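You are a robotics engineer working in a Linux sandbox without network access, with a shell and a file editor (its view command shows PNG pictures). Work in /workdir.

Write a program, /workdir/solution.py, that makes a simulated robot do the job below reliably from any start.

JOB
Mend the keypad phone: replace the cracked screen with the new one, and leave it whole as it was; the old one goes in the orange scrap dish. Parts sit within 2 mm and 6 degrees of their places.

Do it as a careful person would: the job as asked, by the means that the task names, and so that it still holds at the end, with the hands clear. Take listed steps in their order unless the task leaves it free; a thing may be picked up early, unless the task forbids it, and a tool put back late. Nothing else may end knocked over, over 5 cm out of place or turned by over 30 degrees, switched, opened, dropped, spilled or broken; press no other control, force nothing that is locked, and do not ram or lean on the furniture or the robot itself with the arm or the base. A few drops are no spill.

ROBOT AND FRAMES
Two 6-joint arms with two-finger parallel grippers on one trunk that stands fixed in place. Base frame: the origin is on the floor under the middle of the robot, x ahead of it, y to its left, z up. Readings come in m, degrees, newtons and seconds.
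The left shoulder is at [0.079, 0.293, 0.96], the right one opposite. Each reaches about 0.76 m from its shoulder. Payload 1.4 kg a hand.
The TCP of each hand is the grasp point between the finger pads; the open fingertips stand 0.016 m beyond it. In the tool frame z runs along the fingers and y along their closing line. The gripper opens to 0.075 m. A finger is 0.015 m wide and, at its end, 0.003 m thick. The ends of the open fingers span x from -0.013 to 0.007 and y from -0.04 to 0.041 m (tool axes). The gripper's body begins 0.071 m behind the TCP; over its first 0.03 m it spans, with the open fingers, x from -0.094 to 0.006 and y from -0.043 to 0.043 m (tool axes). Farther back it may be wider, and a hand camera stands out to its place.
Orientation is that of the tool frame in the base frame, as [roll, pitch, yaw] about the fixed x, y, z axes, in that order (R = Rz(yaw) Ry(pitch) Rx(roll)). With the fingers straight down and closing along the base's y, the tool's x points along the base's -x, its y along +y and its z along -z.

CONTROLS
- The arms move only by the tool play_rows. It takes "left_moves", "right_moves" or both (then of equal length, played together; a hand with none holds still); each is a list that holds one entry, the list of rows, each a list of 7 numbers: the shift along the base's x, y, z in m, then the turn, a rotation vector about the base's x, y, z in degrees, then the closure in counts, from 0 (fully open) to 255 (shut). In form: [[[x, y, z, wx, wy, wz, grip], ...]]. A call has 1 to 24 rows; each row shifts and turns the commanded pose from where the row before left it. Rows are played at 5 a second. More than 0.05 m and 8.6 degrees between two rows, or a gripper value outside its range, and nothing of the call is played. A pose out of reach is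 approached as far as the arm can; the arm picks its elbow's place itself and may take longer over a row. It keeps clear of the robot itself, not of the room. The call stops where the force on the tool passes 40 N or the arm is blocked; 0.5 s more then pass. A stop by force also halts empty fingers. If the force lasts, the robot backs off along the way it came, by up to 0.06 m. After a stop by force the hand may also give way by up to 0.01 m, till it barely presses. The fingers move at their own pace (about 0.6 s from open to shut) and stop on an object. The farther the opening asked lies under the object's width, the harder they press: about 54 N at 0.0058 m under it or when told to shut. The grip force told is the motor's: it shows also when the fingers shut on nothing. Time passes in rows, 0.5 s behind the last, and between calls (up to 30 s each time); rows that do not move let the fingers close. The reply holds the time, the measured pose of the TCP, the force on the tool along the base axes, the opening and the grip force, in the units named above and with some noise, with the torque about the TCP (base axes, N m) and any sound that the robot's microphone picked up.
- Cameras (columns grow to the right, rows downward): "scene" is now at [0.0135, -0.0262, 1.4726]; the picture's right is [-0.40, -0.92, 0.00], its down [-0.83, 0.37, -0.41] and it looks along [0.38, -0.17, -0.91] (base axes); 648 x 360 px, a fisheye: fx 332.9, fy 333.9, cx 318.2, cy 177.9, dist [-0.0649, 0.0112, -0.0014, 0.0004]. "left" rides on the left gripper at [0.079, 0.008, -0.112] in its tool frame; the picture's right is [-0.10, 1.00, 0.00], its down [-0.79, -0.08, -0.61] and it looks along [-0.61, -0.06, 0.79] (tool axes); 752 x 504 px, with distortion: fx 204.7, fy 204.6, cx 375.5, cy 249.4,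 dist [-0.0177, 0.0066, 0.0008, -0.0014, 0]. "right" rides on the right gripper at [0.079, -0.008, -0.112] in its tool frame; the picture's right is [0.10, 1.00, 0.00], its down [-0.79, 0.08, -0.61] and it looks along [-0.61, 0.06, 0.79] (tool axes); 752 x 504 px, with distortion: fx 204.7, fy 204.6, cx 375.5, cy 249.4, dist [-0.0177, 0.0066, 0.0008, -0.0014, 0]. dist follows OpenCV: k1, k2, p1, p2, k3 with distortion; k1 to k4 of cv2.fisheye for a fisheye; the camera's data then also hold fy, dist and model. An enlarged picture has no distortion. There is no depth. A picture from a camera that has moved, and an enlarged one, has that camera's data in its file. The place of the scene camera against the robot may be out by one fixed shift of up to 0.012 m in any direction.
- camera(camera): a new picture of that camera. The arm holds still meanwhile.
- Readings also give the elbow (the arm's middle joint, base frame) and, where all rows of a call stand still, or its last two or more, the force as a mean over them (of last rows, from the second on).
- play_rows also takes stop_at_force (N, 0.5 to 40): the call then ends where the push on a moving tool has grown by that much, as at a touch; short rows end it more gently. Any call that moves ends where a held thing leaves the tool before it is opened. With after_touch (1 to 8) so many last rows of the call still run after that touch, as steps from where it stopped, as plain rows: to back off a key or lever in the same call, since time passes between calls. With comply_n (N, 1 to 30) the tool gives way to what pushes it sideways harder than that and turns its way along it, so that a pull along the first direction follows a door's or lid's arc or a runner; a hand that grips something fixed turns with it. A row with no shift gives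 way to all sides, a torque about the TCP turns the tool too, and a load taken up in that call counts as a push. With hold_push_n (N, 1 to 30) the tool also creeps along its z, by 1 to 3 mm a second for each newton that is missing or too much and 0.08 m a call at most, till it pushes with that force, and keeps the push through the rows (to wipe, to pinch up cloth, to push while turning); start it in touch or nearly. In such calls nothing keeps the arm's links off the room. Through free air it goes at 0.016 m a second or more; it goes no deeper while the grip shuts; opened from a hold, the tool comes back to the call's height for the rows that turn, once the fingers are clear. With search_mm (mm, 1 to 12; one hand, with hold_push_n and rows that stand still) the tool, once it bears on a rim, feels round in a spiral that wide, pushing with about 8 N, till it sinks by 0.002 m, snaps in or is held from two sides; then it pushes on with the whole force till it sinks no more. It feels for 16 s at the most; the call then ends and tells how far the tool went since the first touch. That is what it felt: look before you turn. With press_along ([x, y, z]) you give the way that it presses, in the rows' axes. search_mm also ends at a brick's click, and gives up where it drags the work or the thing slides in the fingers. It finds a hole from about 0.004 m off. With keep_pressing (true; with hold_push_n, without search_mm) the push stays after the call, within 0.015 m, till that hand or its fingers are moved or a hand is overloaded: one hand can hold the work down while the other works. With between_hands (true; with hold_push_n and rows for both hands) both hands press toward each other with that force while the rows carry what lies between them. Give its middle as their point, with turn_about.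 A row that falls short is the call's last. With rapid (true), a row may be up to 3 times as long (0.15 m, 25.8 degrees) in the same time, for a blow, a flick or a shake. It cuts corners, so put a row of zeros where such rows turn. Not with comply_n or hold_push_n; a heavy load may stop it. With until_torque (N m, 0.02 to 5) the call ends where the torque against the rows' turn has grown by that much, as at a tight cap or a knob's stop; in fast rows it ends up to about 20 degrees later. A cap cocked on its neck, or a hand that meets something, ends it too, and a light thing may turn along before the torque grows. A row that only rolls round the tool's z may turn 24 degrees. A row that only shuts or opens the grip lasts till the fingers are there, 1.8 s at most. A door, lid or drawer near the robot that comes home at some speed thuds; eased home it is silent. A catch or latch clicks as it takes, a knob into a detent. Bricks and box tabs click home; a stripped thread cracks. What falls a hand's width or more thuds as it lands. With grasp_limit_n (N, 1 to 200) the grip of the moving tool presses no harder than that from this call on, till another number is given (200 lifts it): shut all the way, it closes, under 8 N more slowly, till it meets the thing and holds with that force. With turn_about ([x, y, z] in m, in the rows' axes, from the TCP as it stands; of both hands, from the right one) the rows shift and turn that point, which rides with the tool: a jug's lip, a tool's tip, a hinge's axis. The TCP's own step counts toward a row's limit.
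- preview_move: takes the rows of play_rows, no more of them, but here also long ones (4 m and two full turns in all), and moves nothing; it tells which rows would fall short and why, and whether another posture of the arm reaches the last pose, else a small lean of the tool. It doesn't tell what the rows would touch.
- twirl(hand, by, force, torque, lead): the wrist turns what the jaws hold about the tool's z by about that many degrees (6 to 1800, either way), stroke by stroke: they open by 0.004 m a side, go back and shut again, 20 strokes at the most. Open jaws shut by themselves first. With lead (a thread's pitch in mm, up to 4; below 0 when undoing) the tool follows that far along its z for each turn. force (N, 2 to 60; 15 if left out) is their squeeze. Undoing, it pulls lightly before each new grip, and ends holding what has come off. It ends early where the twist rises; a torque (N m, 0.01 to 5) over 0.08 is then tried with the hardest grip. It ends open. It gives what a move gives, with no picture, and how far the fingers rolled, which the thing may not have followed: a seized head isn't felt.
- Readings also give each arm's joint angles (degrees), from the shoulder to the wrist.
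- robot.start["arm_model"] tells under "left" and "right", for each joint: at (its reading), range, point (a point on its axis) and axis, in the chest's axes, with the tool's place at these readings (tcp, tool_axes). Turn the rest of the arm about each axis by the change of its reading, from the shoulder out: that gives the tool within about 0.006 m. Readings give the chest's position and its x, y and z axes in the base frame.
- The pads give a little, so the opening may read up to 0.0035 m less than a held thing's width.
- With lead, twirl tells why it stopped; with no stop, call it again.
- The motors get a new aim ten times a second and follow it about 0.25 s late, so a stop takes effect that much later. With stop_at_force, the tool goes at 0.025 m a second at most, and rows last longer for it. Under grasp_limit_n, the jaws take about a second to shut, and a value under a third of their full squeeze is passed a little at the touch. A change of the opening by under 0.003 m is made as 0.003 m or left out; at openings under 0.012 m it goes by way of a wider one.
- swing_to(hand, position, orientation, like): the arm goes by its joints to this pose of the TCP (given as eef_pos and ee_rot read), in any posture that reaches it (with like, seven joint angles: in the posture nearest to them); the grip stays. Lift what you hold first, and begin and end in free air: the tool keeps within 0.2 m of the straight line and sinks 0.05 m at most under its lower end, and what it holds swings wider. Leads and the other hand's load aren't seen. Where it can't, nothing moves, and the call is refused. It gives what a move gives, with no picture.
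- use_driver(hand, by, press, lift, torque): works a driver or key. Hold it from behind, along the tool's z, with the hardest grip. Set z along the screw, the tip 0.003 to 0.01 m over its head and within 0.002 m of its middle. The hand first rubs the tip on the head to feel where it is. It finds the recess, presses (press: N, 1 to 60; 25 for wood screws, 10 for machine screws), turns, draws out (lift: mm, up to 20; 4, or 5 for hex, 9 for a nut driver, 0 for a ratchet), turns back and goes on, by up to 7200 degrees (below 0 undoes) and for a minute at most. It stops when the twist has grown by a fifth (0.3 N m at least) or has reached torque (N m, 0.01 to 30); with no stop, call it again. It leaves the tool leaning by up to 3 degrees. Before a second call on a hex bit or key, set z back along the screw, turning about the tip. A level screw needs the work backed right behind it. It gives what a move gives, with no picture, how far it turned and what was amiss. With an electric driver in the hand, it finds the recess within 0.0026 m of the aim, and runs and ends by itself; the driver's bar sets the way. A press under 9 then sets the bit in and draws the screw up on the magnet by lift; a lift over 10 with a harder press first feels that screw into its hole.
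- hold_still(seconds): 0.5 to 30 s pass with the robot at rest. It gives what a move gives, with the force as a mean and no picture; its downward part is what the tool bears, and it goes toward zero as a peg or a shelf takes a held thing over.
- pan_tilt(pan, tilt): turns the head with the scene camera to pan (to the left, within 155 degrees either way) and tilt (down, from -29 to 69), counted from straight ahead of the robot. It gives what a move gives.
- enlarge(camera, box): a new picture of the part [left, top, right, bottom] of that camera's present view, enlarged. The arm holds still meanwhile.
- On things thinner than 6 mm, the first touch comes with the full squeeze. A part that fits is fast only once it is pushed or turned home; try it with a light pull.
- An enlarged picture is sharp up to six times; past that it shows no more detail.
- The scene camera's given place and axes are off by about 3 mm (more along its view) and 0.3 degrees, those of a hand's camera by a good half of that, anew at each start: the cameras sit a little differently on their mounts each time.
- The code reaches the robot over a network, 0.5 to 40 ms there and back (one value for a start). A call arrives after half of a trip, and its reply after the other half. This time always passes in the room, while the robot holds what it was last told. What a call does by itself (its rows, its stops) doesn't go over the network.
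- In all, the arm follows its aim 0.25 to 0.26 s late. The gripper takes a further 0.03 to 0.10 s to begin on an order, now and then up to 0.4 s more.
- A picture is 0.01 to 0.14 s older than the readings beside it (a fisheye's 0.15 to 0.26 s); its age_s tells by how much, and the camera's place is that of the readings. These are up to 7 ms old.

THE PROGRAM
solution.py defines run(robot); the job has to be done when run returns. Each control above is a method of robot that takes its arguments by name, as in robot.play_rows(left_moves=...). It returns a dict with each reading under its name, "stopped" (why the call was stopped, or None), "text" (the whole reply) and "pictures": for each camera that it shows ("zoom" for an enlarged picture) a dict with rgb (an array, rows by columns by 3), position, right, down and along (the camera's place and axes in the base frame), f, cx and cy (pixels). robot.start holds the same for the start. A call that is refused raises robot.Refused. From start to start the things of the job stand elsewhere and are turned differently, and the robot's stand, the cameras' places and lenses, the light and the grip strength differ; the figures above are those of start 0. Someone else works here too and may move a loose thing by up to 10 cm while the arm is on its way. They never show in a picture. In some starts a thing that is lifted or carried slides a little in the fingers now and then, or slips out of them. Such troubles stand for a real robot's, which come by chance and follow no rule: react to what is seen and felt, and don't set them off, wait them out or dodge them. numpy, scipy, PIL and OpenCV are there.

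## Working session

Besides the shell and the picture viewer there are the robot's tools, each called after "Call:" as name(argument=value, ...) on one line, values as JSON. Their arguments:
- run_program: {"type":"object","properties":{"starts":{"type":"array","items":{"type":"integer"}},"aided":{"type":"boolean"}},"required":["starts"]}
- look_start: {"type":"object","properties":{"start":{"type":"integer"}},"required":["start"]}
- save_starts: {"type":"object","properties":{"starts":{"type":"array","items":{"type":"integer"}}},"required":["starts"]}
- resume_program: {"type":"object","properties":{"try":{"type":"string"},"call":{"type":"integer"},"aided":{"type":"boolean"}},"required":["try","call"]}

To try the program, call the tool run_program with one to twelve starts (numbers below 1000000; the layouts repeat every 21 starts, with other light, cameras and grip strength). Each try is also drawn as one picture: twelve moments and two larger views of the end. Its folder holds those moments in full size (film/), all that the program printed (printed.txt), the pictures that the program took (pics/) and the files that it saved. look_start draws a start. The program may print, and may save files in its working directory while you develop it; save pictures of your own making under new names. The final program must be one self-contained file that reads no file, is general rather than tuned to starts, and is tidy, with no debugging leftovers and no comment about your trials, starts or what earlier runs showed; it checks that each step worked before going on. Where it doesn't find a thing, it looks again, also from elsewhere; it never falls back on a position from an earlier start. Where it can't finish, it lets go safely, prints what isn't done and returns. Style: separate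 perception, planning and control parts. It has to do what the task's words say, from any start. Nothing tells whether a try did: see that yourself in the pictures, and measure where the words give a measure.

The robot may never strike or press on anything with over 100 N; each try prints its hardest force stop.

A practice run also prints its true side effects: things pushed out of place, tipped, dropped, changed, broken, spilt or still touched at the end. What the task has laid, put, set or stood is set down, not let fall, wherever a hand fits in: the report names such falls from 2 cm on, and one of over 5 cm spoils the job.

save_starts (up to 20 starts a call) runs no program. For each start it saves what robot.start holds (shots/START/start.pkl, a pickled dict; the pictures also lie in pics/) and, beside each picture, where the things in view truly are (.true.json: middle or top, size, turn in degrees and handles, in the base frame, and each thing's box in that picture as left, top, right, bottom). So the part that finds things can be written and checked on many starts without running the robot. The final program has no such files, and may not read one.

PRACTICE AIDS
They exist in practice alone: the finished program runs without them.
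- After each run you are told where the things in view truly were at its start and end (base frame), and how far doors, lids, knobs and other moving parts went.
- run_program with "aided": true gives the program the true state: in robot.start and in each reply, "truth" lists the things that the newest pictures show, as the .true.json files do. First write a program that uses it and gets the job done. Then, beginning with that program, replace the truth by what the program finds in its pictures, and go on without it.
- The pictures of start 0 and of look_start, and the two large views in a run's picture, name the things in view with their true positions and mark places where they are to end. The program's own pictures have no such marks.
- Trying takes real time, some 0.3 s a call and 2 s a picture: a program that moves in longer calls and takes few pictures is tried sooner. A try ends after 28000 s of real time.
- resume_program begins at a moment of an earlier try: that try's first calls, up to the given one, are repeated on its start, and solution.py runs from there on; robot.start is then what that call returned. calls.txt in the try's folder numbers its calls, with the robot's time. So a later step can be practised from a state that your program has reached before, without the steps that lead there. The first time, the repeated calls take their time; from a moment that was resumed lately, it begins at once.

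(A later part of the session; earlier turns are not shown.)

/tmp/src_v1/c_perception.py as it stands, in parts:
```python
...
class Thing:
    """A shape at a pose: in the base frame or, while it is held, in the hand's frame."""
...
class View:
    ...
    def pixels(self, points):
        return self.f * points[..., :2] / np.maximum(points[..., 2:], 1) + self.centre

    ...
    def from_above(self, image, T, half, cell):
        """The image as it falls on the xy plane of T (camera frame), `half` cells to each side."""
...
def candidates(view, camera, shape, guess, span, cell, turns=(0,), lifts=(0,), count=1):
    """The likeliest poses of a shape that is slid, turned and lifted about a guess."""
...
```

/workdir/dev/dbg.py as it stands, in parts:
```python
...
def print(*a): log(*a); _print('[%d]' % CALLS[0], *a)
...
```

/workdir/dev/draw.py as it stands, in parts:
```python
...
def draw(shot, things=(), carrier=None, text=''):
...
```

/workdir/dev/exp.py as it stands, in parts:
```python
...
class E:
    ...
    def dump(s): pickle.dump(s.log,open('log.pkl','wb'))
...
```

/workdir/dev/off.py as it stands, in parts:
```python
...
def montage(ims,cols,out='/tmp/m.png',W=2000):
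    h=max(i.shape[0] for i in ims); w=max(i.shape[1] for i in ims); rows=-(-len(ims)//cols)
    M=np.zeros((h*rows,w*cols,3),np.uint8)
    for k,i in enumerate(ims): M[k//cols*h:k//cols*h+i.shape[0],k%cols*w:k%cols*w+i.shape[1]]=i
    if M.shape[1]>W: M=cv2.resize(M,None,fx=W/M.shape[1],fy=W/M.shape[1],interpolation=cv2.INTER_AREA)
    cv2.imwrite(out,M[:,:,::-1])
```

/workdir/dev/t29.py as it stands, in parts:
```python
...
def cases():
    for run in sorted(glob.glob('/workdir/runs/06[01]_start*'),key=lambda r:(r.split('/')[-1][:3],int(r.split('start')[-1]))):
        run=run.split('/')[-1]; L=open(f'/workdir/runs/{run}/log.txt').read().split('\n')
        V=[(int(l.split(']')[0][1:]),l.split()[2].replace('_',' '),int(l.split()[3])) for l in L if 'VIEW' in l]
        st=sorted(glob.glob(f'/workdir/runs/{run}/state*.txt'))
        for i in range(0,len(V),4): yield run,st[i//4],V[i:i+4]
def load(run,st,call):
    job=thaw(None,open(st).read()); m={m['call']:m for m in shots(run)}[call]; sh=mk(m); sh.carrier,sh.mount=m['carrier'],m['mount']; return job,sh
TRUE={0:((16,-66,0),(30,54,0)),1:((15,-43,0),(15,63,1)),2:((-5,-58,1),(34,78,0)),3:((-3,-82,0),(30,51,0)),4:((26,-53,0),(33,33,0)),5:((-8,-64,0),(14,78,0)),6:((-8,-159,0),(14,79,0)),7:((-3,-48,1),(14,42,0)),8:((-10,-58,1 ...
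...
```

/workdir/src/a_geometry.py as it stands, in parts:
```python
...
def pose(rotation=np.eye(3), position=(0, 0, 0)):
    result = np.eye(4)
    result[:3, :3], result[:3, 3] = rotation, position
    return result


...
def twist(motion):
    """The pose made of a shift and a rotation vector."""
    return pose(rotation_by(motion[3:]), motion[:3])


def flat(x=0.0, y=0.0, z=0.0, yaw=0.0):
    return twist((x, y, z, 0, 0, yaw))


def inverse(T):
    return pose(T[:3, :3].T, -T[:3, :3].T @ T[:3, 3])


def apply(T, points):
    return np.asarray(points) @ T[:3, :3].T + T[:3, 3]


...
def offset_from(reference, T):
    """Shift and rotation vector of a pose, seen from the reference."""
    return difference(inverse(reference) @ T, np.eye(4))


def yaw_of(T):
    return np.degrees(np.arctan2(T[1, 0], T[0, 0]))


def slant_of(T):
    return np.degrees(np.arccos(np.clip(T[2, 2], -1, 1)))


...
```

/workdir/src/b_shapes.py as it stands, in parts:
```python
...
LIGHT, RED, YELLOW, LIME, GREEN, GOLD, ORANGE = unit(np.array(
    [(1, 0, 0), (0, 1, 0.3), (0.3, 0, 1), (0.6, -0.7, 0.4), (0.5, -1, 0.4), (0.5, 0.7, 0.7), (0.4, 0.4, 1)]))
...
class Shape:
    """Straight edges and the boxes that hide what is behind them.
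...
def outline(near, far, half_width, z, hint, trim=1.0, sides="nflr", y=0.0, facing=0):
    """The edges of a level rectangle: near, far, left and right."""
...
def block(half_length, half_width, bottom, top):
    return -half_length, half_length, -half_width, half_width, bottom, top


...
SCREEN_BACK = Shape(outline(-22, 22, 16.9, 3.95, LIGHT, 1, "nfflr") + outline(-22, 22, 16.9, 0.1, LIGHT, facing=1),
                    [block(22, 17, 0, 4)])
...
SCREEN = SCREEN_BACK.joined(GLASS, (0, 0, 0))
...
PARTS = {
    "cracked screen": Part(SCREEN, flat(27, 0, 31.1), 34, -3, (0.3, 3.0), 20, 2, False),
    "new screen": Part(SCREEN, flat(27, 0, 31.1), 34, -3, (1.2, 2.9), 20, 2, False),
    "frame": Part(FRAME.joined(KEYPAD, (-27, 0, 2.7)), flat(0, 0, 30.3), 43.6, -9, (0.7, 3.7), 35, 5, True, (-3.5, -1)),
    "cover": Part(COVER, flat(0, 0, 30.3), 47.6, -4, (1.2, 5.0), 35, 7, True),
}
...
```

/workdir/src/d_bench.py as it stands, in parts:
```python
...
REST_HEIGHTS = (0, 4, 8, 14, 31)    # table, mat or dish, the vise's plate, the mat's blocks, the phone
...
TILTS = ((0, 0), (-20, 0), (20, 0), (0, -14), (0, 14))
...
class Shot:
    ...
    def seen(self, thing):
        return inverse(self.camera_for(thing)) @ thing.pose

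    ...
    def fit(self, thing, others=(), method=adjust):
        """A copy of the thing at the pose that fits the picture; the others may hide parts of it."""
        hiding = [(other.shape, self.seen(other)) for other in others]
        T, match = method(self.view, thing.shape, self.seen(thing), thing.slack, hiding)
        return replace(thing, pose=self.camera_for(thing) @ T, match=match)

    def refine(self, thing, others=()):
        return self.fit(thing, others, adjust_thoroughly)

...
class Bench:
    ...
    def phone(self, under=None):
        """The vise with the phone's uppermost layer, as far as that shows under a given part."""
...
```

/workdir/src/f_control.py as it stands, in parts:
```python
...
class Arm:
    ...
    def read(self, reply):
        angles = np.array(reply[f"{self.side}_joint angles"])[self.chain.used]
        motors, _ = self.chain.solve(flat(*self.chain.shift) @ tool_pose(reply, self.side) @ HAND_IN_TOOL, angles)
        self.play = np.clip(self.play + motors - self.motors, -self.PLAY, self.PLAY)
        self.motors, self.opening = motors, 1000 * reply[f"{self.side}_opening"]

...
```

```bash
cd /workdir; cat dev/t29.py; echo ------; cat dev/drop.py; echo ------; cat dev/drop2.py; echo -----; cat dev/build.sh dev/ed.py dev/sum.sh; echo; cat dev/dbg.py; ls runs | tail -5; ls /tmp/*.py /tmp/fix_* 2>/dev/null | head -30
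```

```text
exec(open('/workdir/dev/off.py').read())
import os; os.chdir('/tmp')
_S=(Shot.fit,)
src=open('/workdir/dev/dbg.py').read(); exec('import pickle,base64,zlib\nCALLS=[0]\n'+src[src.index('def thaw'):src.index('def run(')])
from multiprocessing import Pool
def cases():
    for run in sorted(glob.glob('/workdir/runs/06[01]_start*'),key=lambda r:(r.split('/')[-1][:3],int(r.split('start')[-1]))):
        run=run.split('/')[-1]; L=open(f'/workdir/runs/{run}/log.txt').read().split('\n')
        V=[(int(l.split(']')[0][1:]),l.split()[2].replace('_',' '),int(l.split()[3])) for l in L if 'VIEW' in l]
        st=sorted(glob.glob(f'/workdir/runs/{run}/state*.txt'))
        for i in range(0,len(V),4): yield run,st[i//4],V[i:i+4]
def load(run,st,call):
    job=thaw(None,open(st).read()); m={m['call']:m for m in shots(run)}[call]; sh=mk(m); sh.carrier,sh.mount=m['carrier'],m['mount']; return job,sh
TRUE={0:((16,-66,0),(30,54,0)),1:((15,-43,0),(15,63,1)),2:((-5,-58,1),(34,78,0)),3:((-3,-82,0),(30,51,0)),4:((26,-53,0),(33,33,0)),5:((-8,-64,0),(14,78,0)),6:((-8,-159,0),(14,79,0)),7:((-3,-48,1),(14,42,0)),8:((-10,-58,1),(15,41,1)),9:((-59,-1,0),(32,60,0)),10:((3,-2,0),(17,43,0)),11:((-6,0,0),(26,58,1))}
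def one(c):
    run,st,V=c; out=[]; ims=[]; k=int(run[9:])
    for call,name,span in [V[k] for k in VIEWS]:
        job,sh=load(run,st,call); b=job.bench; t=time.process_time(); new=name[0]=='n'
        if new:
            f='/tmp/fix_%s.npy'%run
            if not os.path.exists(f):
                c0=[c for c in cases() if c[0]==run][0]; j,s2=load(run,c0[1],c0[2][1][0]); np.save(f,j.bench.scan(s2,'cracked screen',150).pose)
            b.things['cracked screen'].pose=np.load(f)
        th=b.scan(sh,name,span); o=offset_from(b.vise,th.pose); tag=''
        if run[:3]=='060': tr=TRUE[k][new]; tag='ok ' if np.hypot(*(o[:2]-tr[:2]))<12 and tr[2]==(th.shape is SCREEN_BACK) else 'BAD'
        out.append(('%s %.2f %s %s'%(tag,th.match,'B' if th.shape is SCREEN_BACK else 'F',' '.join('%d'%x for x in o.round()))).ljust(36))
        im=draw(sh,[th])
        x,y=np.clip(sh.view.pixels(sh.seen(th)[None,:3,3])[0],(150,120),np.array(im.shape[1::-1])-(150,120)).astype(int)
        crop=im[y-120:y+120,x-150:x+150].copy(); cv2.putText(crop,'%s %s %.2f %s'%(run[9:],name[:3],th.match,'B' if th.shape is SCREEN_BACK else ''),(3,16),0,.6,(0,255,0),2); ims.append(crop)
    return run[9:].rjust(2)+' '+name[:3]+'|'+'|'.join(out),ims
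if __name__=='__main__':
    VIEWS=[int(a) for a in sys.argv[2].split(',')]; cv2.setNumThreads(1)
    with Pool(os.cpu_count()) as p: R=p.map(one,[c for c in cases() if c[0][:3]==sys.argv[1]])
    for r in R: print(r[0])
    montage([i for r in R for i in r[1]],6)
------

_run0 = run
def run(robot):
    rng = np.random.default_rng(int(robot.start['pictures']['scene']['rgb'].astype(np.int64).sum()) + SEED)
    want = dict(n=int(rng.choice(CARRIES)), share=rng.uniform(0.1, 0.9), seen=-1, armed=False)
    travel, play = Hand.travel, Arm.play_aims
    def travel2(self, goal):
        if self.held and np.linalg.norm(difference(goal, self.arm.hand)[:2]) > 45 and (self.held, self.arm.side, self.bench.seated[:]) != want.get('last'):
            want['seen'] += 1; want['last'] = (self.held, self.arm.side, self.bench.seated[:])
            want['armed'] = want['seen'] == want['n'] and self.held
        travel(self, goal)
    def play2(self, aims, **o):
        xy = np.array([self.chain.forward(a)[0][:2, 3] for a in aims]); d = np.linalg.norm(xy - xy[0], axis=1)
        if want['armed'] and d[-1] > 35:
            k = int(np.argmax(d > want['share'] * d[-1])); aims = aims[:k + 2]; rows = self.rows_to(aims)
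            for r in rows[k:]: r[6] = 255 * (1 - (self.opening + 6) / 75)
            rows = rows + [[0, 0, 0, 0, 0, 0, rows[-1][6]], [0, 0, 0, 0, 0, 0, 255.0]]
            for f in range(0, len(rows), 24): self.read(self.robot.play_rows(**{f"{self.side}_moves": [rows[f:f + 24]]}))
            self.aim = aims[-1]; print('DROP', want['armed'], want['n'], round(want['share'], 2)); want['armed'] = False
            raise Interrupted('dropped')
        play(self, aims, **o)
    Hand.travel, Arm.play_aims = travel2, play2
    _run0(robot)
------

def run(robot):
    rng = np.random.default_rng(int(robot.start['pictures']['scene']['rgb'].astype(np.int64).sum()) + SEED)
    want = dict(armed=False, done=[])
    travel, play = Hand.travel, Arm.play_aims
    def travel2(self, goal):
        if self.held in NAMES and self.held not in want['done'] and np.linalg.norm(difference(goal, self.arm.hand)[:2]) > 45:
            want['armed'] = self.held
        travel(self, goal)
    def play2(self, aims, **o):
        xy = np.array([self.chain.forward(a)[0][:2, 3] for a in aims]); d = np.linalg.norm(xy - xy[0], axis=1)
        if want['armed'] and d[-1] > 35:
            share = rng.uniform(0.08, 0.92)
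            k = int(np.argmax(d > share * d[-1])); aims = aims[:k + 2]; rows = self.rows_to(aims)
            for r in rows[k:]: r[6] = 255 * (1 - (self.opening + 6) / 75)
            rows = rows + [[0, 0, 0, 0, 0, 0, rows[-1][6]], [0, 0, 0, 0, 0, 0, 255.0]]
            for f in range(0, len(rows), 24): self.read(self.robot.play_rows(**{f"{self.side}_moves": [rows[f:f + 24]]}))
            self.aim = aims[-1]; log('DROP', want['armed'], round(share, 2)); want['done'].append(want['armed']); want['armed'] = False
            raise Interrupted('dropped')
        play(self, aims, **o)
    Hand.travel, Arm.play_aims = travel2, play2
    robot = Counted(robot); job = Job(robot); job.left_steps = 8
    for i, (text, step) in enumerate(job.steps):
        if len(want['done']) == len(NAMES): break
        try: step()
        except (Missed, Interrupted) as e:
            if str(e) != 'dropped': log('other', e); job.attempt(step); continue
            hand = job.hand; name = hand.held; hand.arm.relax(); hand.release(); job.left_steps = 8 - i; freeze(job)
            for shot, span in job.views_of(job.bench.things[name]): log('VIEW', name.replace(' ', '_'), span)
    _dump()
-----
#!/bin/bash
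# usage: build.sh [extra files...]
cd /workdir; cat src/*.py "$@" > solution.py
def sub(f,a,b):
    f='/workdir/src/'+f; s=open(f).read(); assert s.count(a)==1,(f,a,s.count(a)); open(f,'w').write(s.replace(a,b))
def between(f,a,b,new):
    f='/workdir/src/'+f; s=open(f).read(); i=s.index(a); j=s.index(b,i) if b else len(s); open(f,'w').write(s[:i]+new+s[j:])
#!/bin/bash
for r in /workdir/runs/$1_start*; do echo $(basename $r) $(grep -c "\] grip" $r/log.txt) grips, $(grep -c "slide" $r/log.txt) slides, $(grep -c "sink" $r/log.txt) sinks, snaps: $(grep "snap$" $r/log.txt | cut -d' ' -f3 | tr '\n' ' ') presses $(grep -c "press 0.7" $r/log.txt) $(grep cpu $r/log.txt); done


import pickle, time, base64, zlib
np.set_printoptions(precision=2, suppress=True, linewidth=200)
CALLS = [0]
LOG = open('log.txt', 'w')
_print = print
def log(*a): _print('[%d]' % CALLS[0], *[round(x, 2) if isinstance(x, float) else x for x in a], file=LOG, flush=True)
def print(*a): log(*a); _print('[%d]' % CALLS[0], *a)
class Counted:
    def __init__(s, robot): s._r = robot; s.start = robot.start; s.Refused = robot.Refused; s.last = robot.start
    def __getattr__(s, n):
        f = getattr(s._r, n)
        def g(**k):
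            CALLS[0] += 1; s.last = r = f(**k); return r
        return g
SHOTS, META = [], []
def _dump(): _flush(); pickle.dump(META, open('meta.pkl', 'wb'))
_fh, _fd, _fit, _find = Cameras.from_hand, Cameras.from_head, Shot.fit, Shot.find
def _flush():
    while SHOTS:
        sh = SHOTS.pop(0); best = {}
        for t, carrier, T in sh.fits:
            if t.match >= best.get(t.name, (t,))[0].match: best[t.name] = (t, T)
        META.append(dict(call=sh.call, mount=sh.mount, carrier=sh.carrier, f=sh.view.f, centre=sh.view.centre, clear=np.packbits(sh.view.clear), fits={k: (T, t.match, t.held) for k, (t, T) in best.items()}))
        s2 = Shot(sh.view, np.eye(4)); ths = [replace(t, pose=T, held=False) for t, T in best.values()]
        cv2.imwrite('v%03d.jpg' % sh.call, draw(s2, ths, text=str(sh.call))[:, :, ::-1])
def _new(f):
    def g(*a, **k):
        _flush(); sh = f(*a, **k); sh.fits = []; sh.call = CALLS[0]; SHOTS.append(sh); return sh
    return g
Cameras.from_hand, Cameras.from_head = _new(_fh), _new(_fd)
def _fit2(self, thing, others=(), method=adjust):
    r = _fit(self, thing, others, method)
    if hasattr(self, 'fits'): self.fits.append((r, self.carrier, self.seen(r)))
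    return r
Shot.fit = _fit2
def freeze(job):
    bench = job.bench
    d = dict(calls=CALLS[0], steps=job.left_steps, side=job.hand.arm.side, bench=dict(rest={k: v for k, v in bench.__dict__.items() if k not in ('cameras', 'things')}, things={k: (t.pose, t.held, t.match) for k, t in bench.things.items()},
             lenses={k: {a: (b.shape if a == 'rgb' else b) for a, b in v.items()} for k, v in bench.cameras.lenses.items()}),
             hands=[dict(hand={k: v for k, v in h.__dict__.items() if k not in ('arm', 'bench')}, chain=h.arm.chain.__dict__, friction=h.arm.friction.__dict__, arm={k: v for k, v in h.arm.__dict__.items() if k not in ('robot', 'chain', 'friction')}) for h in (job.left, job.right)])
    open('state%03d.txt' % CALLS[0], 'w').write(base64.b64encode(zlib.compress(pickle.dumps(d))).decode())
def thaw(robot, text):
    d = pickle.loads(zlib.decompress(base64.b64decode(text))); CALLS[0] = d['calls']; b = d['bench']
    new = lambda c, dd: (lambda o: (o.__dict__.update(dd), o)[1])(c.__new__(c))
    lenses = {k: {a: (np.zeros(x) if a == 'rgb' else x) for a, x in v.items()} for k, v in b['lenses'].items()}
    shapes = dict(mat=MAT, dish=DISH, keypad=KEYPAD, **{k: p.shape for k, p in PARTS.items() if k != 'keypad'})
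    bench = new(Bench, dict(b['rest'], cameras=new(Cameras, dict(robot=robot, lenses=lenses)),
                            things={k: Thing(k, shapes[k], p, LOOSE, h, m) for k, (p, h, m) in b['things'].items()}))
    hands = {h['arm']['side']: new(Hand, dict(h['hand'], bench=bench, arm=new(Arm, dict(h['arm'], robot=robot, chain=new(Chain, h['chain']), friction=new(Friction, h['friction']))))) for h in d['hands']}
    g = globals(); B, H = Bench, Hand
    g['Bench'], g['Hand'] = (lambda r: bench), (lambda r, side, b: hands[side])
    job = Job(robot); g['Bench'], g['Hand'] = B, H
    job.hand = hands[d['side']]; job.steps = job.steps[len(job.steps) - d['steps']:]
    return job
def run(robot):
    robot = Counted(robot); job = thaw(robot, STATE) if 'STATE' in globals() else Job(robot)
    def wrap(i, text, f):
        def g(*a):
            job.left_steps = n - i; log('==', text, robot.last.get('time_s'))
            if job.bench.vise is not None: freeze(job)
            return f(*a)
        return g
    n = len(job.steps); job.steps = [(*s[:-1], wrap(i, s[0], s[-1])) for i, s in enumerate(job.steps)]
    try: job.run()
    finally: _dump(); log('cpu', time.process_time())
060_start5
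060_start6
060_start7
060_start8
060_start9
/tmp/a.py
/tmp/b.py
/tmp/fix_060_start0.npy
/tmp/fix_060_start1.npy
/tmp/fix_060_start10.npy
/tmp/fix_060_start11.npy
/tmp/fix_060_start2.npy
/tmp/fix_060_start3.npy
/tmp/fix_060_start4.npy
/tmp/fix_060_start5.npy
/tmp/fix_060_start6.npy
/tmp/fix_060_start7.npy
/tmp/fix_060_start8.npy
/tmp/fix_060_start9.npy
/tmp/p.py
/tmp/rest.py
/tmp/state.py
/tmp/surv.py
/tmp/t.py
/tmp/t1.py
/tmp/t2.py
/tmp/t3.py
/tmp/t4.py
/tmp/t5.py
/tmp/t6.py
/tmp/t7.py
/tmp/v.py
```

```bash
cd /workdir; cat dev/off.py; cat dev/t30.py | head -40; grep -n "def scan" -A32 dev/old/v1/d_bench.py; rm -f /tmp/fix_*; time OMP_NUM_THREADS=1 python3 dev/t29.py 060 0,1,2
```

```text
import pickle,glob,time,sys,json
for f in sorted(glob.glob('/workdir/src/*.py')): exec(compile(open(f).read(),f,'exec'))
exec(open('/workdir/dev/draw.py').read())
from PIL import Image
log=lambda *a:None
def shots(run):
    M=pickle.load(open(f'/workdir/runs/{run}/meta.pkl','rb')); fs=sorted(glob.glob(f'/workdir/runs/{run}/pics/*zoom.png'),key=lambda f:int(f.split('/')[-1].split('_')[0]))
    for m,f in zip(M,fs[len(fs)-len(M):]): m['file']=f; m['run']=run
    return M
def mk(m):
    v=View(dict(rgb=np.array(Image.open(m['file']).convert('RGB')),f=m['f'],cx=m['centre'][0],cy=m['centre'][1]))
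    v.clear=np.unpackbits(m['clear'])[:v.clear.size].reshape(v.clear.shape)
    return Shot(v,np.eye(4))
def steps(run):
    return [(int(l.split(']')[0][1:]),l.split('== ')[1].rsplit(' ',1)[0]) for l in open(f'/workdir/runs/{run}/log.txt') if '==' in l]
def montage(ims,cols,out='/tmp/m.png',W=2000):
    h=max(i.shape[0] for i in ims); w=max(i.shape[1] for i in ims); rows=-(-len(ims)//cols)
    M=np.zeros((h*rows,w*cols,3),np.uint8)
    for k,i in enumerate(ims): M[k//cols*h:k//cols*h+i.shape[0],k%cols*w:k%cols*w+i.shape[1]]=i
    if M.shape[1]>W: M=cv2.resize(M,None,fx=W/M.shape[1],fy=W/M.shape[1],interpolation=cv2.INTER_AREA)
    cv2.imwrite(out,M[:,:,::-1])
__name__='x'; exec(open('/workdir/dev/t29.py').read()); __name__='__main__'
TRUE={0:((16,-66,0),(30,54,0)),1:((15,-43,0),(15,63,1)),2:((-5,-58,1),(34,78,0)),3:((-3,-82,0),(30,51,0)),4:((26,-53,0),(33,33,0)),5:((-8,-64,0),(14,78,0)),6:((-8,-159,0),(14,79,0)),7:((-3,-48,1),(14,42,0)),8:((-10,-58,1),(15,41,1)),9:((-59,-1,0),(32,60,0)),10:((3,-2,0),(17,43,0)),11:((-6,0,0),(26,58,1))}
def two(c):
    run,st,V=c; k=int(run[9:]); res=[]
    for vi,(call,name,span) in enumerate(V[:3]):
        job,sh=load(run,st,call); b=job.bench; new=name[0]=='n'
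        if new: b.things['cracked screen'].pose=b.vise@flat(*TRUE[k][0][:2],31 if k>8 else 5)
        tr=TRUE[k][new]; thing=b.things[name]
        known=[o for o in b.things.values() if o.name in PARTS and o.name!=name and not o.held]+[b.phone()]
        start=flat(*thing.pose[:2,3],b.vise[2,3],yaw_of(thing.pose))
        for side in (SCREEN,SCREEN_BACK):
            trials=candidates(sh.view,sh.camera,side,start,span,1.5,range(-90,90,9),REST_HEIGHTS,14)
            for rank,T in enumerate(trials):
                fits=[sh.fit(Thing(name,side,T@twist((0,0,0,*t,0)),(6,6,4,10,8,6))) for t in TILTS]
                f=max(fits,key=lambda f:f.match-0.002*slant_of(f.pose)); f=sh.refine(f); g=sh.fit(f,known)
                o=offset_from(b.vise,f.pose); good=np.hypot(*(o[:2]-tr[:2]))<12
                inside=sh.view.from_above(sh.view.lab,sh.seen(f)@flat(z=4),7,2.0).reshape(-1,3)
                t=Trace(sh.view,side,sh.seen(f),[],3)
                if len(t.points):
                    near=np.abs(t.places)<1.5; stg=(t.strength*near).max(axis=1)
                else: stg=np.zeros(1)
                behind=2*sh.seen(f)[None,:3,3]; taken=[o.name[:2] for o in known if hidden_by(o.shape,sh.seen(o),behind,0)[0]]
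                res.append(dict(k=k,new=new,view=vi,back=side is SCREEN_BACK,rank=rank,good=good,isback=tr[2],m=f.match,mo=g.match,chroma=np.hypot(inside[:,1],inside[:,2]).mean(),L=np.median(inside[:,0]),sd=inside[:,0].std(),stg=np.mean(stg/(stg+5)),taken=taken,o=o))
    return res
cv2.setNumThreads(1)
with Pool(2) as p: R=sum(p.map(two,list(cases())),[])
pickle.dump(R,open('/tmp/R.pkl','wb'))
163:    def scan(self, shot, thing, span):
164-        """Search a wide picture for a thing that lies flat; tells whether it is there."""
165-        others = [other for other in self.things.values()
166-                  if other.name in PARTS and other.name != thing.name and not other.held]
167-
168-        def is_taken(fit, by):
169-            behind = 2 * shot.seen(fit)[None, :3, 3]
170-            return any(hidden_by(other.shape, shot.seen(other), behind, 0)[0] for other in by)
171-
172-        def merit(fit):
173-            distance = np.linalg.norm(offset_from(thing.pose, fit.pose)[:3])
174-            return fit.match - 0.002 * min(distance, 50) - 0.3 * is_taken(fit, others + [self.phone()])
175-
176-        guess = replace(thing, pose=flat(*thing.pose[:2, 3], self.vise[2, 3], yaw_of(thing.pose)),
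177-                        slack=(9, 9, 2, 1, 1, 9))
178-        half_turn = 180 if thing.name in ("frame", "cover") else 90
179-        turns = range(-half_turn, half_turn, int(np.clip(300 / thing.shape.radius, 3, 9)))
180-        fits = shot.find(guess, span, 1.5, turns, REST_HEIGHTS if thing.name in PARTS else (0,), 6)
181-        twins = [other for other in others if other.shape is thing.shape]
182-        fits = [shot.refine(fit) for fit in [thing] + fits[:4]]
183-        fits = [fit for fit in fits if fit.match > SEEN and not is_taken(fit, twins)]
184-        if fits:
185-            self.things[thing.name] = replace(max(fits, key=merit), slack=LOOSE)
186-        return bool(fits)
187-
188-    def calibrate(self, arm):
189-        """Measure, against a plain background, where the hand's camera sits over the fingertips."""
190-        mounts = []
191-        for opening in (60, 46, 32):
192-            arm.jaws(opening)
193-            fingers = Thing("fingers", finger_shape(arm.opening), np.eye(4), (2, 2, 2, .2, .2, .2), held=True)
194-            corners = itertools.product((-3, 25), (-45, 45), (-5, 45))
195-            fit = self.cameras.from_hand(arm, apply(arm.hand, list(corners)), hide_hand=False).fit(fingers)
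 0 cra|ok  0.83 F 14 -65 4 -1 0 -9         |ok  0.89 F 12 -66 6 0 1 -9          |ok  0.88 F 16 -66 0 1 0 -9          
 0 new|ok  0.86 F 29 56 14 11 0 -11        |ok  0.90 F 29 55 13 12 1 -11        |ok  0.88 F 38 56 1 13 -1 -11        
 1 cra|BAD 0.45 B -61 -11 31 -12 -11 -89   |BAD 0.79 F -126 -52 8 1 0 0         |ok  0.81 F 18 -42 -2 23 -1 -3       
 1 new|ok  0.71 B 13 63 2 4 -2 -9          |BAD 0.80 F 19 -41 -1 24 -1 -3       |BAD 0.80 F 15 -43 4 22 0 -3         
 2 cra|ok  0.66 B 4 -66 0 -12 -4 -8        |ok  0.71 B -7 -58 8 -13 0 -2        |BAD 0.78 F -53 -102 9 1 0 -89       
 2 new|ok  0.93 F 35 77 5 0 0 0            |ok  0.95 F 30 78 7 0 1 0            |ok  0.94 F 32 75 4 0 0 0            
 3 cra|BAD 0.89 F -108 -74 13 5 0 0        |BAD 0.52 F -65 -19 14 -1 2 -90      |BAD 0.46 F -71 -24 33 17 -17 -89    
 3 new|ok  0.83 F 30 51 6 -16 -1 1         |BAD 0.80 F -113 -74 14 7 0 0        |ok  0.79 F 32 51 0 -16 -1 1         
 4 cra|ok  0.71 F 25 -54 6 14 -1 2         |ok  0.85 F 30 -52 0 15 -1 2         |ok  0.86 F 29 -57 0 15 -1 2         
 4 new|BAD 0.73 F 28 -53 6 7 6 -5          |BAD 0.75 F -79 -78 4 4 9 1          |BAD 0.86 F 5 -61 32 15 3 2          
 5 cra|ok  0.96 F -7 -66 3 -1 0 -11        |ok  0.95 F -12 -63 7 0 0 -11        |ok  0.92 F -13 -67 3 0 0 -10        
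 5 new|ok  0.92 F 14 77 6 1 0 -2           |ok  0.94 F 12 78 3 0 0 -3           |ok  0.90 F 7 72 5 -1 0 -3           
 6 cra|ok  0.94 F -9 -159 23 0 0 -31       |ok  0.88 F -5 -159 15 1 -1 -31      |ok  0.86 F -11 -159 29 0 1 -31      
 6 new|ok  0.94 F 13 80 16 1 0 -5          |ok  0.88 F 18 82 8 1 -1 -5          |ok  0.87 F 6 74 29 -1 1 -5          
 7 cra|BAD 0.85 F -134 -35 31 2 0 1        |BAD 0.83 F -1 85 30 1 2 -13         |BAD 0.78 F -1 83 29 2 3 -12         
 7 new|BAD 0.84 F 16 149 31 -2 -2 -14      |BAD 0.84 F 46 159 3 2 -1 78         |BAD 0.73 B -5 -49 7 18 0 0          
 8 cra|ok  0.77 B -7 -62 8 -1 -2 -5        |ok  0.77 B -10 -58 8 0 -1 -5        |ok  0.72 B -10 -62 13 0 -1 -6       
 8 new|BAD 0.80 F -7 -61 4 0 -2 -5         |BAD 0.67 B 55 167 4 2 -1 81         |BAD 0.73 F -6 -61 6 3 2 -6          
 9 cra|BAD 0.61 F -79 0 31 -13 3 -1        |BAD 0.84 F 29 106 30 -6 -13 -5      |BAD 0.83 F 45 106 14 3 7 1          
 9 new|ok  0.92 F 30 59 6 0 0 -1           |ok  0.94 F 28 59 7 0 0 0            |ok  0.94 F 33 57 0 0 -1 0           
10 cra|BAD 0.84 F 13 81 13 -1 -1 -9        |ok  0.93 F 3 -2 33 0 -3 -8          |ok  0.92 F 2 0 32 2 -3 -7           
10 new|ok  0.81 F 16 43 12 -5 0 2          |BAD 0.61 F 26 145 31 2 0 82         |BAD 0.61 B 21 150 31 -1 -1 -9       
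11 cra|BAD 0.57 F 6 93 29 8 -7 -82         |ok  0.89 F -5 0 32 0 -3 -1          |ok  0.88 F -5 1 32 1 -3 0           
11 new|ok  0.75 B 25 59 4 1 -1 0           |ok  0.77 B 24 58 3 0 1 0            |ok  0.76 B 27 59 -1 1 0 0           
real	1m44.109s
user	3m11.121s
sys	0m0.363s
```

```bash
cd /workdir; cat > dev/t31.py <<'EOF'
__name__='x'; exec(open('/workdir/dev/t29.py').read()); __name__='__main__'
def two(c):
    run,st,V=c; k=int(run[9:]); res=[]
    for vi,(call,name,span) in enumerate(V[:3]):
        job,sh=load(run,st,call); b=job.bench; new=name[0]=='n'
        if new: b.things['cracked screen'].pose=b.vise@flat(*TRUE[k][0][:2],31 if k>8 else 5)
        tr=TRUE[k][new]; thing=b.things[name]
        known=[o for o in b.things.values() if o.name in PARTS and o.name not in (name,*b.seated) and not o.held]
        bold=sh.bold(6,known); b0=sh.bold(6,[])
        start=flat(*thing.pose[:2,3],b.vise[2,3],yaw_of(thing.pose))
        for side in (SCREEN,SCREEN_BACK):
            trials=candidates(bold.view,sh.camera,side,start,span,1.5,range(-90,90,9),REST_HEIGHTS,14)
            for rank,T in enumerate(trials):
                fits=[b0.fit(Thing(name,side,T@twist((0,0,0,*t,0)),(6,6,4,10,8,6))) for t in TILTS]
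                f=max(fits,key=lambda f:f.match-0.002*slant_of(f.pose)); f=b0.refine(f); g=bold.fit(f); h=b0.fit(f,[b.phone()])
                o=offset_from(b.vise,f.pose); good=np.hypot(*(o[:2]-tr[:2]))<12
                inside=sh.view.from_above(sh.view.lab,sh.seen(f)@flat(z=4),7,2.0).reshape(-1,3)
                shown=sh.view.from_above(bold.view.clear,sh.seen(f)@flat(z=4),7,2.0).mean()
                res.append(dict(k=k,new=new,view=vi,back=side is SCREEN_BACK,rank=rank,good=good,isback=tr[2],m=f.match,mm=g.match,mo=h.match,chroma=np.hypot(inside[:,1],inside[:,2]).mean(),L=np.median(inside[:,0]),sd=inside[:,0].std(),shown=shown,o=o,slant=slant_of(f.pose)))
    return res
cv2.setNumThreads(1)
with Pool(2) as p: R=sum(p.map(two,list(cases())),[])
pickle.dump(R,open('/tmp/R.pkl','wb'))
EOF
time OMP_NUM_THREADS=1 python3 dev/t31.py
cat > /tmp/e.py <<'EOF'
import pickle,numpy as np,itertools
R=pickle.load(open('/tmp/R.pkl','rb'))
def merit(r): return (r['m']-0.15*r['back']-0.002*r['slant']) if r['shown']>0.7 and r['chroma']<20 else 0
for (k,new),g in itertools.groupby(R,key=lambda r:(r['k'],r['new'])):
    g=list(g); s='%2d %d '%(k,new)
    for v in range(3):
        a=[r for r in g if r['view']==v]
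        good=max([r for r in a if r['good'] and r['back']==r['isback']],key=merit,default=None); bad=max([r for r in a if not r['good']],key=merit)
        s+='| %s  vs %.2f %s L%2d sd%2d '%('%.2f L%2d sd%2d'%(merit(good),good['L'],good['sd']) if good else '     ---     ',merit(bad),'FB'[bad['back']],bad['L'],bad['sd'])
    print(s)
EOF
python3 /tmp/e.py
```

```text
 0 0 | 0.82 L40 sd21  vs 0.00 F L 0 sd24 | 0.89 L29 sd23  vs 0.77 F L32 sd24 | 0.88 L29 sd23  vs 0.77 F L31 sd24 
 0 1 | 0.86 L35 sd 2  vs 0.45 B L77 sd 5 | 0.90 L26 sd 1  vs 0.50 B L73 sd 8 | 0.88 L25 sd 1  vs 0.48 B L72 sd 8 
 1 0 |      ---       vs 0.05 B L59 sd17 |      ---       vs 0.49 B L45 sd17 | 0.81 L35 sd19  vs 0.46 B L44 sd17 
 1 1 | 0.71 L77 sd 1  vs 0.45 B L77 sd17 | 0.72 L96 sd 1  vs 0.57 B L96 sd 1 | 0.65 L96 sd 1  vs 0.57 B L60 sd 8 
 2 0 | 0.72 L90 sd 2  vs 0.44 B L52 sd18 | 0.75 L98 sd 2  vs 0.62 B L98 sd 2 | 0.71 L99 sd 2  vs 0.61 B L99 sd 2 
 2 1 | 0.93 L25 sd 1  vs 0.00 F L 0 sd34 | 0.95 L27 sd 0  vs 0.81 F L27 sd 8 | 0.94 L26 sd 0  vs 0.80 F L26 sd 8 
 3 0 | 0.00 L65 sd23  vs 0.00 F L63 sd21 |      ---       vs 0.52 F L50 sd19 |      ---       vs 0.46 F L49 sd18 
 3 1 | 0.83 L25 sd 0  vs 0.33 B L60 sd30 | 0.80 L28 sd 0  vs 0.77 F L28 sd 1 | 0.79 L28 sd 0  vs 0.22 B L74 sd16 
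 4 0 | 0.71 L48 sd20  vs 0.00 F L 0 sd27 | 0.85 L47 sd19  vs 0.68 F L48 sd19 | 0.86 L41 sd20  vs 0.72 F L44 sd20 
 4 1 |      ---       vs 0.00 F L 0 sd38 |      ---       vs 0.55 B L71 sd 8 |      ---       vs 0.51 B L71 sd 9 
 5 0 | 0.96 L33 sd19  vs 0.64 B L60 sd 8 | 0.95 L33 sd18  vs 0.82 F L32 sd19 | 0.92 L34 sd18  vs 0.80 F L34 sd18 
 5 1 | 0.92 L22 sd 3  vs 0.65 F L22 sd10 | 0.94 L22 sd 0  vs 0.79 F L22 sd 8 | 0.89 L21 sd 0  vs 0.76 F L21 sd 9 
 6 0 | 0.94 L61 sd16  vs 0.63 F L59 sd16 | 0.88 L29 sd22  vs 0.00 F L 0 sd27 | 0.86 L30 sd22  vs 0.82 F L28 sd22 
 6 1 | 0.94 L22 sd 0  vs 0.34 B L54 sd 6 | 0.88 L17 sd 0  vs 0.63 B L17 sd 0 | 0.87 L19 sd 0  vs 0.52 B L61 sd 7 
 7 0 | 0.65 L99 sd 1  vs 0.00 F L 0 sd18 | 0.70 L97 sd 0  vs 0.58 F L97 sd 0 | 0.74 L97 sd 0  vs 0.62 F L97 sd 0 
 7 1 | 0.77 L31 sd 3  vs 0.00 F L23 sd41 |      ---       vs 0.42 B L51 sd21 | 0.67 L22 sd 5  vs 0.63 F L22 sd 6 
 8 0 | 0.78 L98 sd 1  vs 0.38 B L96 sd20 | 0.78 L96 sd 1  vs 0.43 F L58 sd12 | 0.73 L96 sd 1  vs 0.46 B L57 sd 8 
 8 1 | 0.63 L91 sd 7  vs 0.24 B L61 sd14 | 0.52 L90 sd 6  vs 0.00 F L51 sd 8 | 0.47 L90 sd 7  vs 0.40 B L57 sd 8 
 9 0 | 0.55 L41 sd20  vs 0.58 F L51 sd26 | 0.79 L37 sd25  vs 0.59 F L54 sd14 | 0.79 L37 sd25  vs 0.72 F L37 sd25 
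 9 1 | 0.92 L22 sd 2  vs 0.00 F L39 sd21 | 0.94 L25 sd 0  vs 0.80 F L25 sd 7 | 0.94 L24 sd 0  vs 0.77 F L25 sd 2 
10 0 |      ---       vs 0.47 F L42 sd22 | 0.93 L29 sd23  vs 0.53 F L64 sd 7 | 0.91 L32 sd23  vs 0.52 F L64 sd 8 
10 1 | 0.81 L20 sd 2  vs 0.00 F L 0 sd33 |      ---       vs 0.53 B L64 sd 7 |      ---       vs 0.49 B L63 sd 8 
11 0 |      ---       vs 0.12 B L57 sd14 | 0.89 L31 sd24  vs 0.56 B L71 sd 8 | 0.88 L32 sd23  vs 0.53 B L70 sd 8 
11 1 | 0.00 L82 sd 1  vs 0.00 F L 0 sd35 | 0.77 L98 sd 0  vs 0.64 F L98 sd 0 | 0.76 L98 sd 0  vs 0.62 F L98 sd 0 
real	2m46.390s
user	5m26.858s
sys	0m0.352s
```

```bash
cd /workdir; cat > dev/t32.py <<'EOF'
__name__='x'; exec(open('/workdir/dev/t29.py').read()); __name__='__main__'
DARK=Shape(outline(-20.5,20.5,15.4,4.2,-LIGHT),[block(20,15,0,4)])
WHITE=Shape(outline(-22,22,17,4,LIGHT),[block(20,15,0,4)])
def two(c):
    run,st,V=c; k=int(run[9:]); s='%2d '%k
    for vi,(call,name,span) in enumerate(V[:3]):
        job,sh=load(run,st,call); b=job.bench; new=name[0]=='n'
        if new: b.things['cracked screen'].pose=b.vise@flat(*TRUE[k][0][:2],31 if k>8 else 5)
        tr=TRUE[k][new]; thing=b.things[name]
        known=[o for o in b.things.values() if o.name in PARTS and o.name not in (name,*b.seated) and not o.held]
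        bold=sh.bold(6,known)
        start=flat(*thing.pose[:2,3],b.vise[2,3],yaw_of(thing.pose))
        s+='|'
        for side,cell in (((SCREEN_BACK,1.5),(SCREEN_BACK,2.5),(WHITE,2),(WHITE,3)) if tr[2] else ((SCREEN,1.5),(SCREEN,1),(DARK,2),(DARK,3))):
            trials=candidates(bold.view,sh.camera,side,start,span,cell,range(-90,90,9),(0,7,14,31),20)
            r=[i for i,T in enumerate(trials) if np.hypot(*(offset_from(b.vise,T)[:2]-tr[:2]))<12]
            s+='%3s'%(r[0] if r else '-')
    return s+' '+name[:3]+' '+'FB'[tr[2]]
cv2.setNumThreads(1)
with Pool(2) as p: print('\n'.join(p.map(two,list(cases()))))
EOF
time OMP_NUM_THREADS=1 python3 dev/t32.py
cat > dev/t33.py <<'EOF'
__name__='x'; exec(open('/workdir/dev/t29.py').read()); __name__='__main__'
ims=[]
for run,st,V in cases():
    k=int(run[9:]); call,name,span=V[1]; new=name[0]=='n'
    job,sh=load(run,st,call); b=job.bench; tr=TRUE[k][new]
    im=draw(sh,[]); x,y=np.clip(sh.view.pixels(apply(inverse(sh.camera)@b.vise,[(tr[0],tr[1],5)]))[0],(150,120),np.array(im.shape[1::-1])-(150,120)).astype(int)
    crop=im[y-120:y+120,x-150:x+150].copy(); cv2.putText(crop,'%d %s'%(k,name[:3]),(3,16),0,.6,(0,255,0),2); ims.append(crop)
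montage(ims,6)
EOF
python3 dev/t33.py
```

```text
 0 |  0  0  2  2|  0  0  0  3|  0  0  0  3 cra F
 0 |  3  2  0  0|  3  1  0  0|  3  5  0  0 new F
 1 |  -  -  -  -|  -  -  -  -|  5  4  -  - cra F
 1 |  0  0  0  0|  0  0  1  0|  0  0  0  0 new B
 2 |  0  1  0  0|  0  0  0  0|  0  0  0  1 cra B
 2 |  0  0  1  -|  1  0  0  -|  0  0  0  - new F
 3 |  6 13  5  0|  -  -  0  0|  -  -  0  0 cra F
 3 |  0  0  -  -|  1  1  3  -|  2  2  0  - new F
 4 |  0  0  0  8|  0  0  0  0|  0  0  -  2 cra F
 4 |  -  -  0  0|  -  -  -  -|  -  -  -  - new F
 5 |  0  0  0  -|  0  0  2  -|  0  1  0  - cra F
 5 |  0  0  1  1|  0  0  3  -|  0  1  4  - new F
 6 |  0  0  0  -|  0  0  0  -|  0  0  0  - cra F
 6 |  0  0  0  0|  0  1  0  0|  0  0  0  0 new F
 7 |  0  0  0  0|  0  0  0  0|  0  0  1  0 cra B
 7 |  3  0  0  0|  -  4  0  0|  0  0  0  0 new F
 8 |  0  0  0  0|  0  0  1  0|  0  0  0  0 cra B
 8 |  0  0  0  0|  5  0  0  0|  7  0  0  0 new B
 9 | 12  0  3  0|  5  0  0  1|  5  0  1  0 cra F
 9 |  0  0  0  0|  0  0  0  1|  0  0  0  0 new F
10 |  -  -  0  8|  6  0  1  1|  0  0  1  2 cra F
10 | 10  6  0  0|  -  0  0  0|  -  0  0  0 new F
11 |  -  -  -  -|  0  0  1  4|  4  0  1  4 cra F
11 |  0  0  0  0|  0  0  0  0|  0  0  0  0 new B
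real	1m16.260s
user	2m28.776s
sys	0m0.316s
```

View /tmp/m.png

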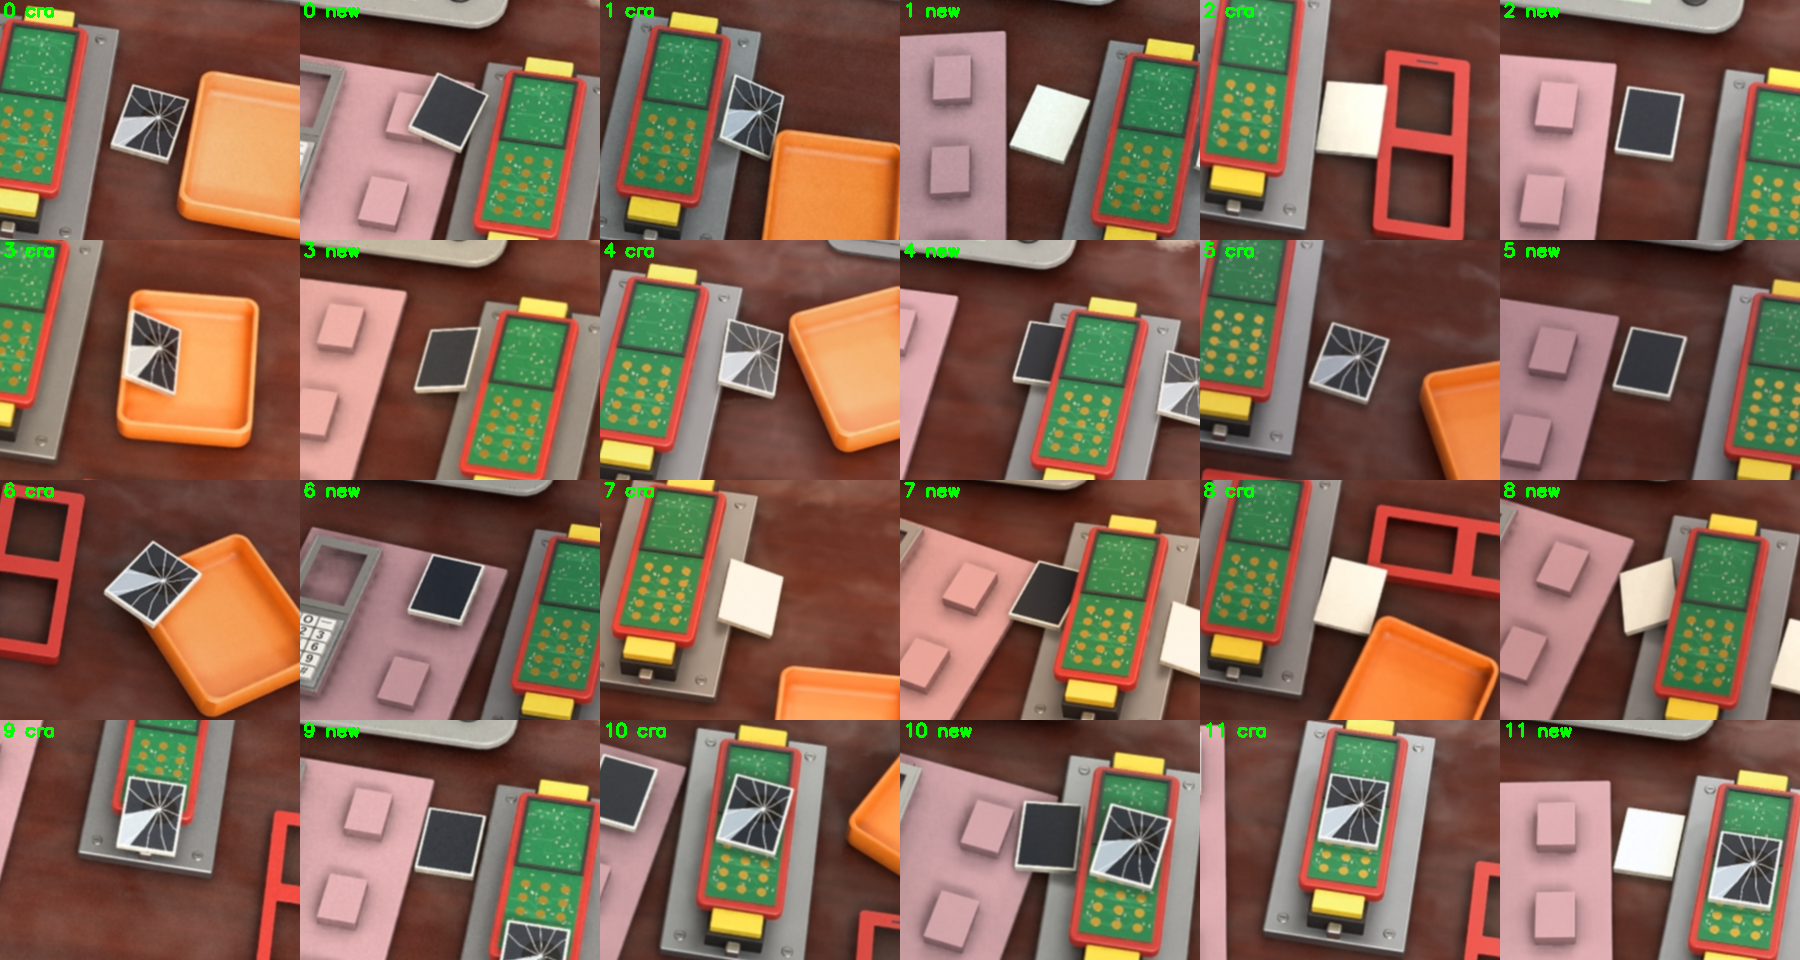

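```bash
cd /workdir; for r in runs/05[0-8]_start* runs/04*_start*; do if grep -q Trouble $r/printed.txt 2>/dev/null; then echo "$r: $(grep Trouble $r/printed.txt | tr '\n' ' ' | cut -c1-260)"; fi; done; ls runs/058_start69
```

```text
runs/053_start40: [105] Trouble: stopped in row 13 (right hand): the held thing left the tool; the commanded pose is now the measured one. 
runs/054_start31: [239] Trouble: the cover is not where it was expected. [304] Trouble: the cover did not go into its place. 
runs/054_start43: [108] Trouble: stopped in row 9 (left hand): the held thing left the tool; the commanded pose is now the measured one. [124] Trouble: the new screen is not where it was expected. [137] Trouble: the new screen is not where it was expected. [150] Trouble: the ne
runs/055_start51: [96] Trouble: the cracked screen is not where it was expected. [309] Trouble: the cover did not go into its place. [334] Trouble: the cover is not where it was expected. 
runs/055_start54: [83] Trouble: stopped in row 7 (left hand): the held thing left the tool; the commanded pose is now the measured one. 
runs/056_start65: [170] Trouble: the cover is not where it was expected. [175] Trouble: out of reach. [177] Trouble: out of reach. [179] Trouble: out of reach. [181] Trouble: out of reach. [183] Trouble: out of reach. 
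runs/057_start65: [170] Trouble: the cover is not where it was expected. 
runs/058_start80: [227] Trouble: out of reach. [228] Trouble: out of reach. [229] Trouble: out of reach. [230] Trouble: out of reach. [231] Trouble: out of reach. [232] Trouble: out of reach. 
runs/041_start10: [244] Trouble: the new screen does not go in. [343] Trouble: the phone is not where it was expected. [367] Trouble: the phone is not where it was expected. [440] Trouble: the phone is not where it was expected. 
runs/041_start5: [106] Trouble: the new screen is not where it was expected. [231] Trouble: the new screen does not go in. [339] Trouble: the new screen does not go in. [428] Trouble: the phone is not where it was expected. [432] Trouble: the new screen is not where it was exp
runs/041_start7: [104] Trouble: the new screen is not where it was expected. [230] Trouble: the new screen does not go in. [290] Trouble: the phone is not where it was expected. [300] Trouble: the phone is not where it was expected. 
runs/041_start9: [130] Trouble: the new screen is not where it was expected. [220] Trouble: the cover is not where it was expected. 
runs/042_start11: [255] Trouble: the frame did not go into its place. [312] Trouble: the frame did not go into its place. [378] Trouble: the frame did not go into its place. [442] Trouble: the frame did not go into its place. [514] Trouble: the frame did not go into its place. 
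runs/042_start15: [212] Trouble: the frame did not go into its place. [269] Trouble: the frame did not go into its place. [332] Trouble: the frame did not go into its place. [396] Trouble: the frame did not go into its place. [461] Trouble: the frame did not go into its place. 
runs/042_start16: [229] Trouble: the frame did not go into its place. 
runs/042_start17: [258] Trouble: the cover did not go into its place. 
runs/042_start19: [99] Trouble: out of reach. [101] Trouble: out of reach. [103] Trouble: out of reach. [105] Trouble: out of reach. [107] Trouble: out of reach. [109] Trouble: out of reach. [110] Trouble: out of reach. [112] Trouble: out of reach. [114] Trouble: out of reach. 
runs/044_start15: [174] Trouble: the new screen did not go into its place. [298] Trouble: the frame did not go into its place. [355] Trouble: the frame did not go into its place. [411] Trouble: the frame did not go into its place. [471] Trouble: the frame did not go into its pl
runs/048_start19: [95] Trouble: out of reach. [98] Trouble: out of reach. [100] Trouble: out of reach. 
calls.txt
film
film.png
log.txt
meta.pkl
pics
printed.txt
solution.py
state006.txt
state017.txt
state042.txt
state071.txt
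state096.txt
state128.txt
state164.txt
v005.jpg
v006.jpg
v008.jpg
v011.jpg
v013.jpg
v015.jpg
v017.jpg
v022.jpg
v024.jpg
v029.jpg
v031.jpg
v035.jpg
v042.jpg
v047.jpg
v049.jpg
v055.jpg
v057.jpg
v061.jpg
v065.jpg
v071.jpg
v075.jpg
v077.jpg
v081.jpg
v083.jpg
v087.jpg
v089.jpg
v096.jpg
v102.jpg
v104.jpg
v111.jpg
v113.jpg
v116.jpg
v118.jpg
v123.jpg
v127.jpg
v128.jpg
v133.jpg
v135.jpg
v141.jpg
v143.jpg
v146.jpg
v148.jpg
v151.jpg
v153.jpg
v155.jpg
v163.jpg
v164.jpg
v169.jpg
v171.jpg
v175.jpg
v177.jpg
v180.jpg
v182.jpg
v187.jpg
v189.jpg
v198.jpg
v199.jpg
```

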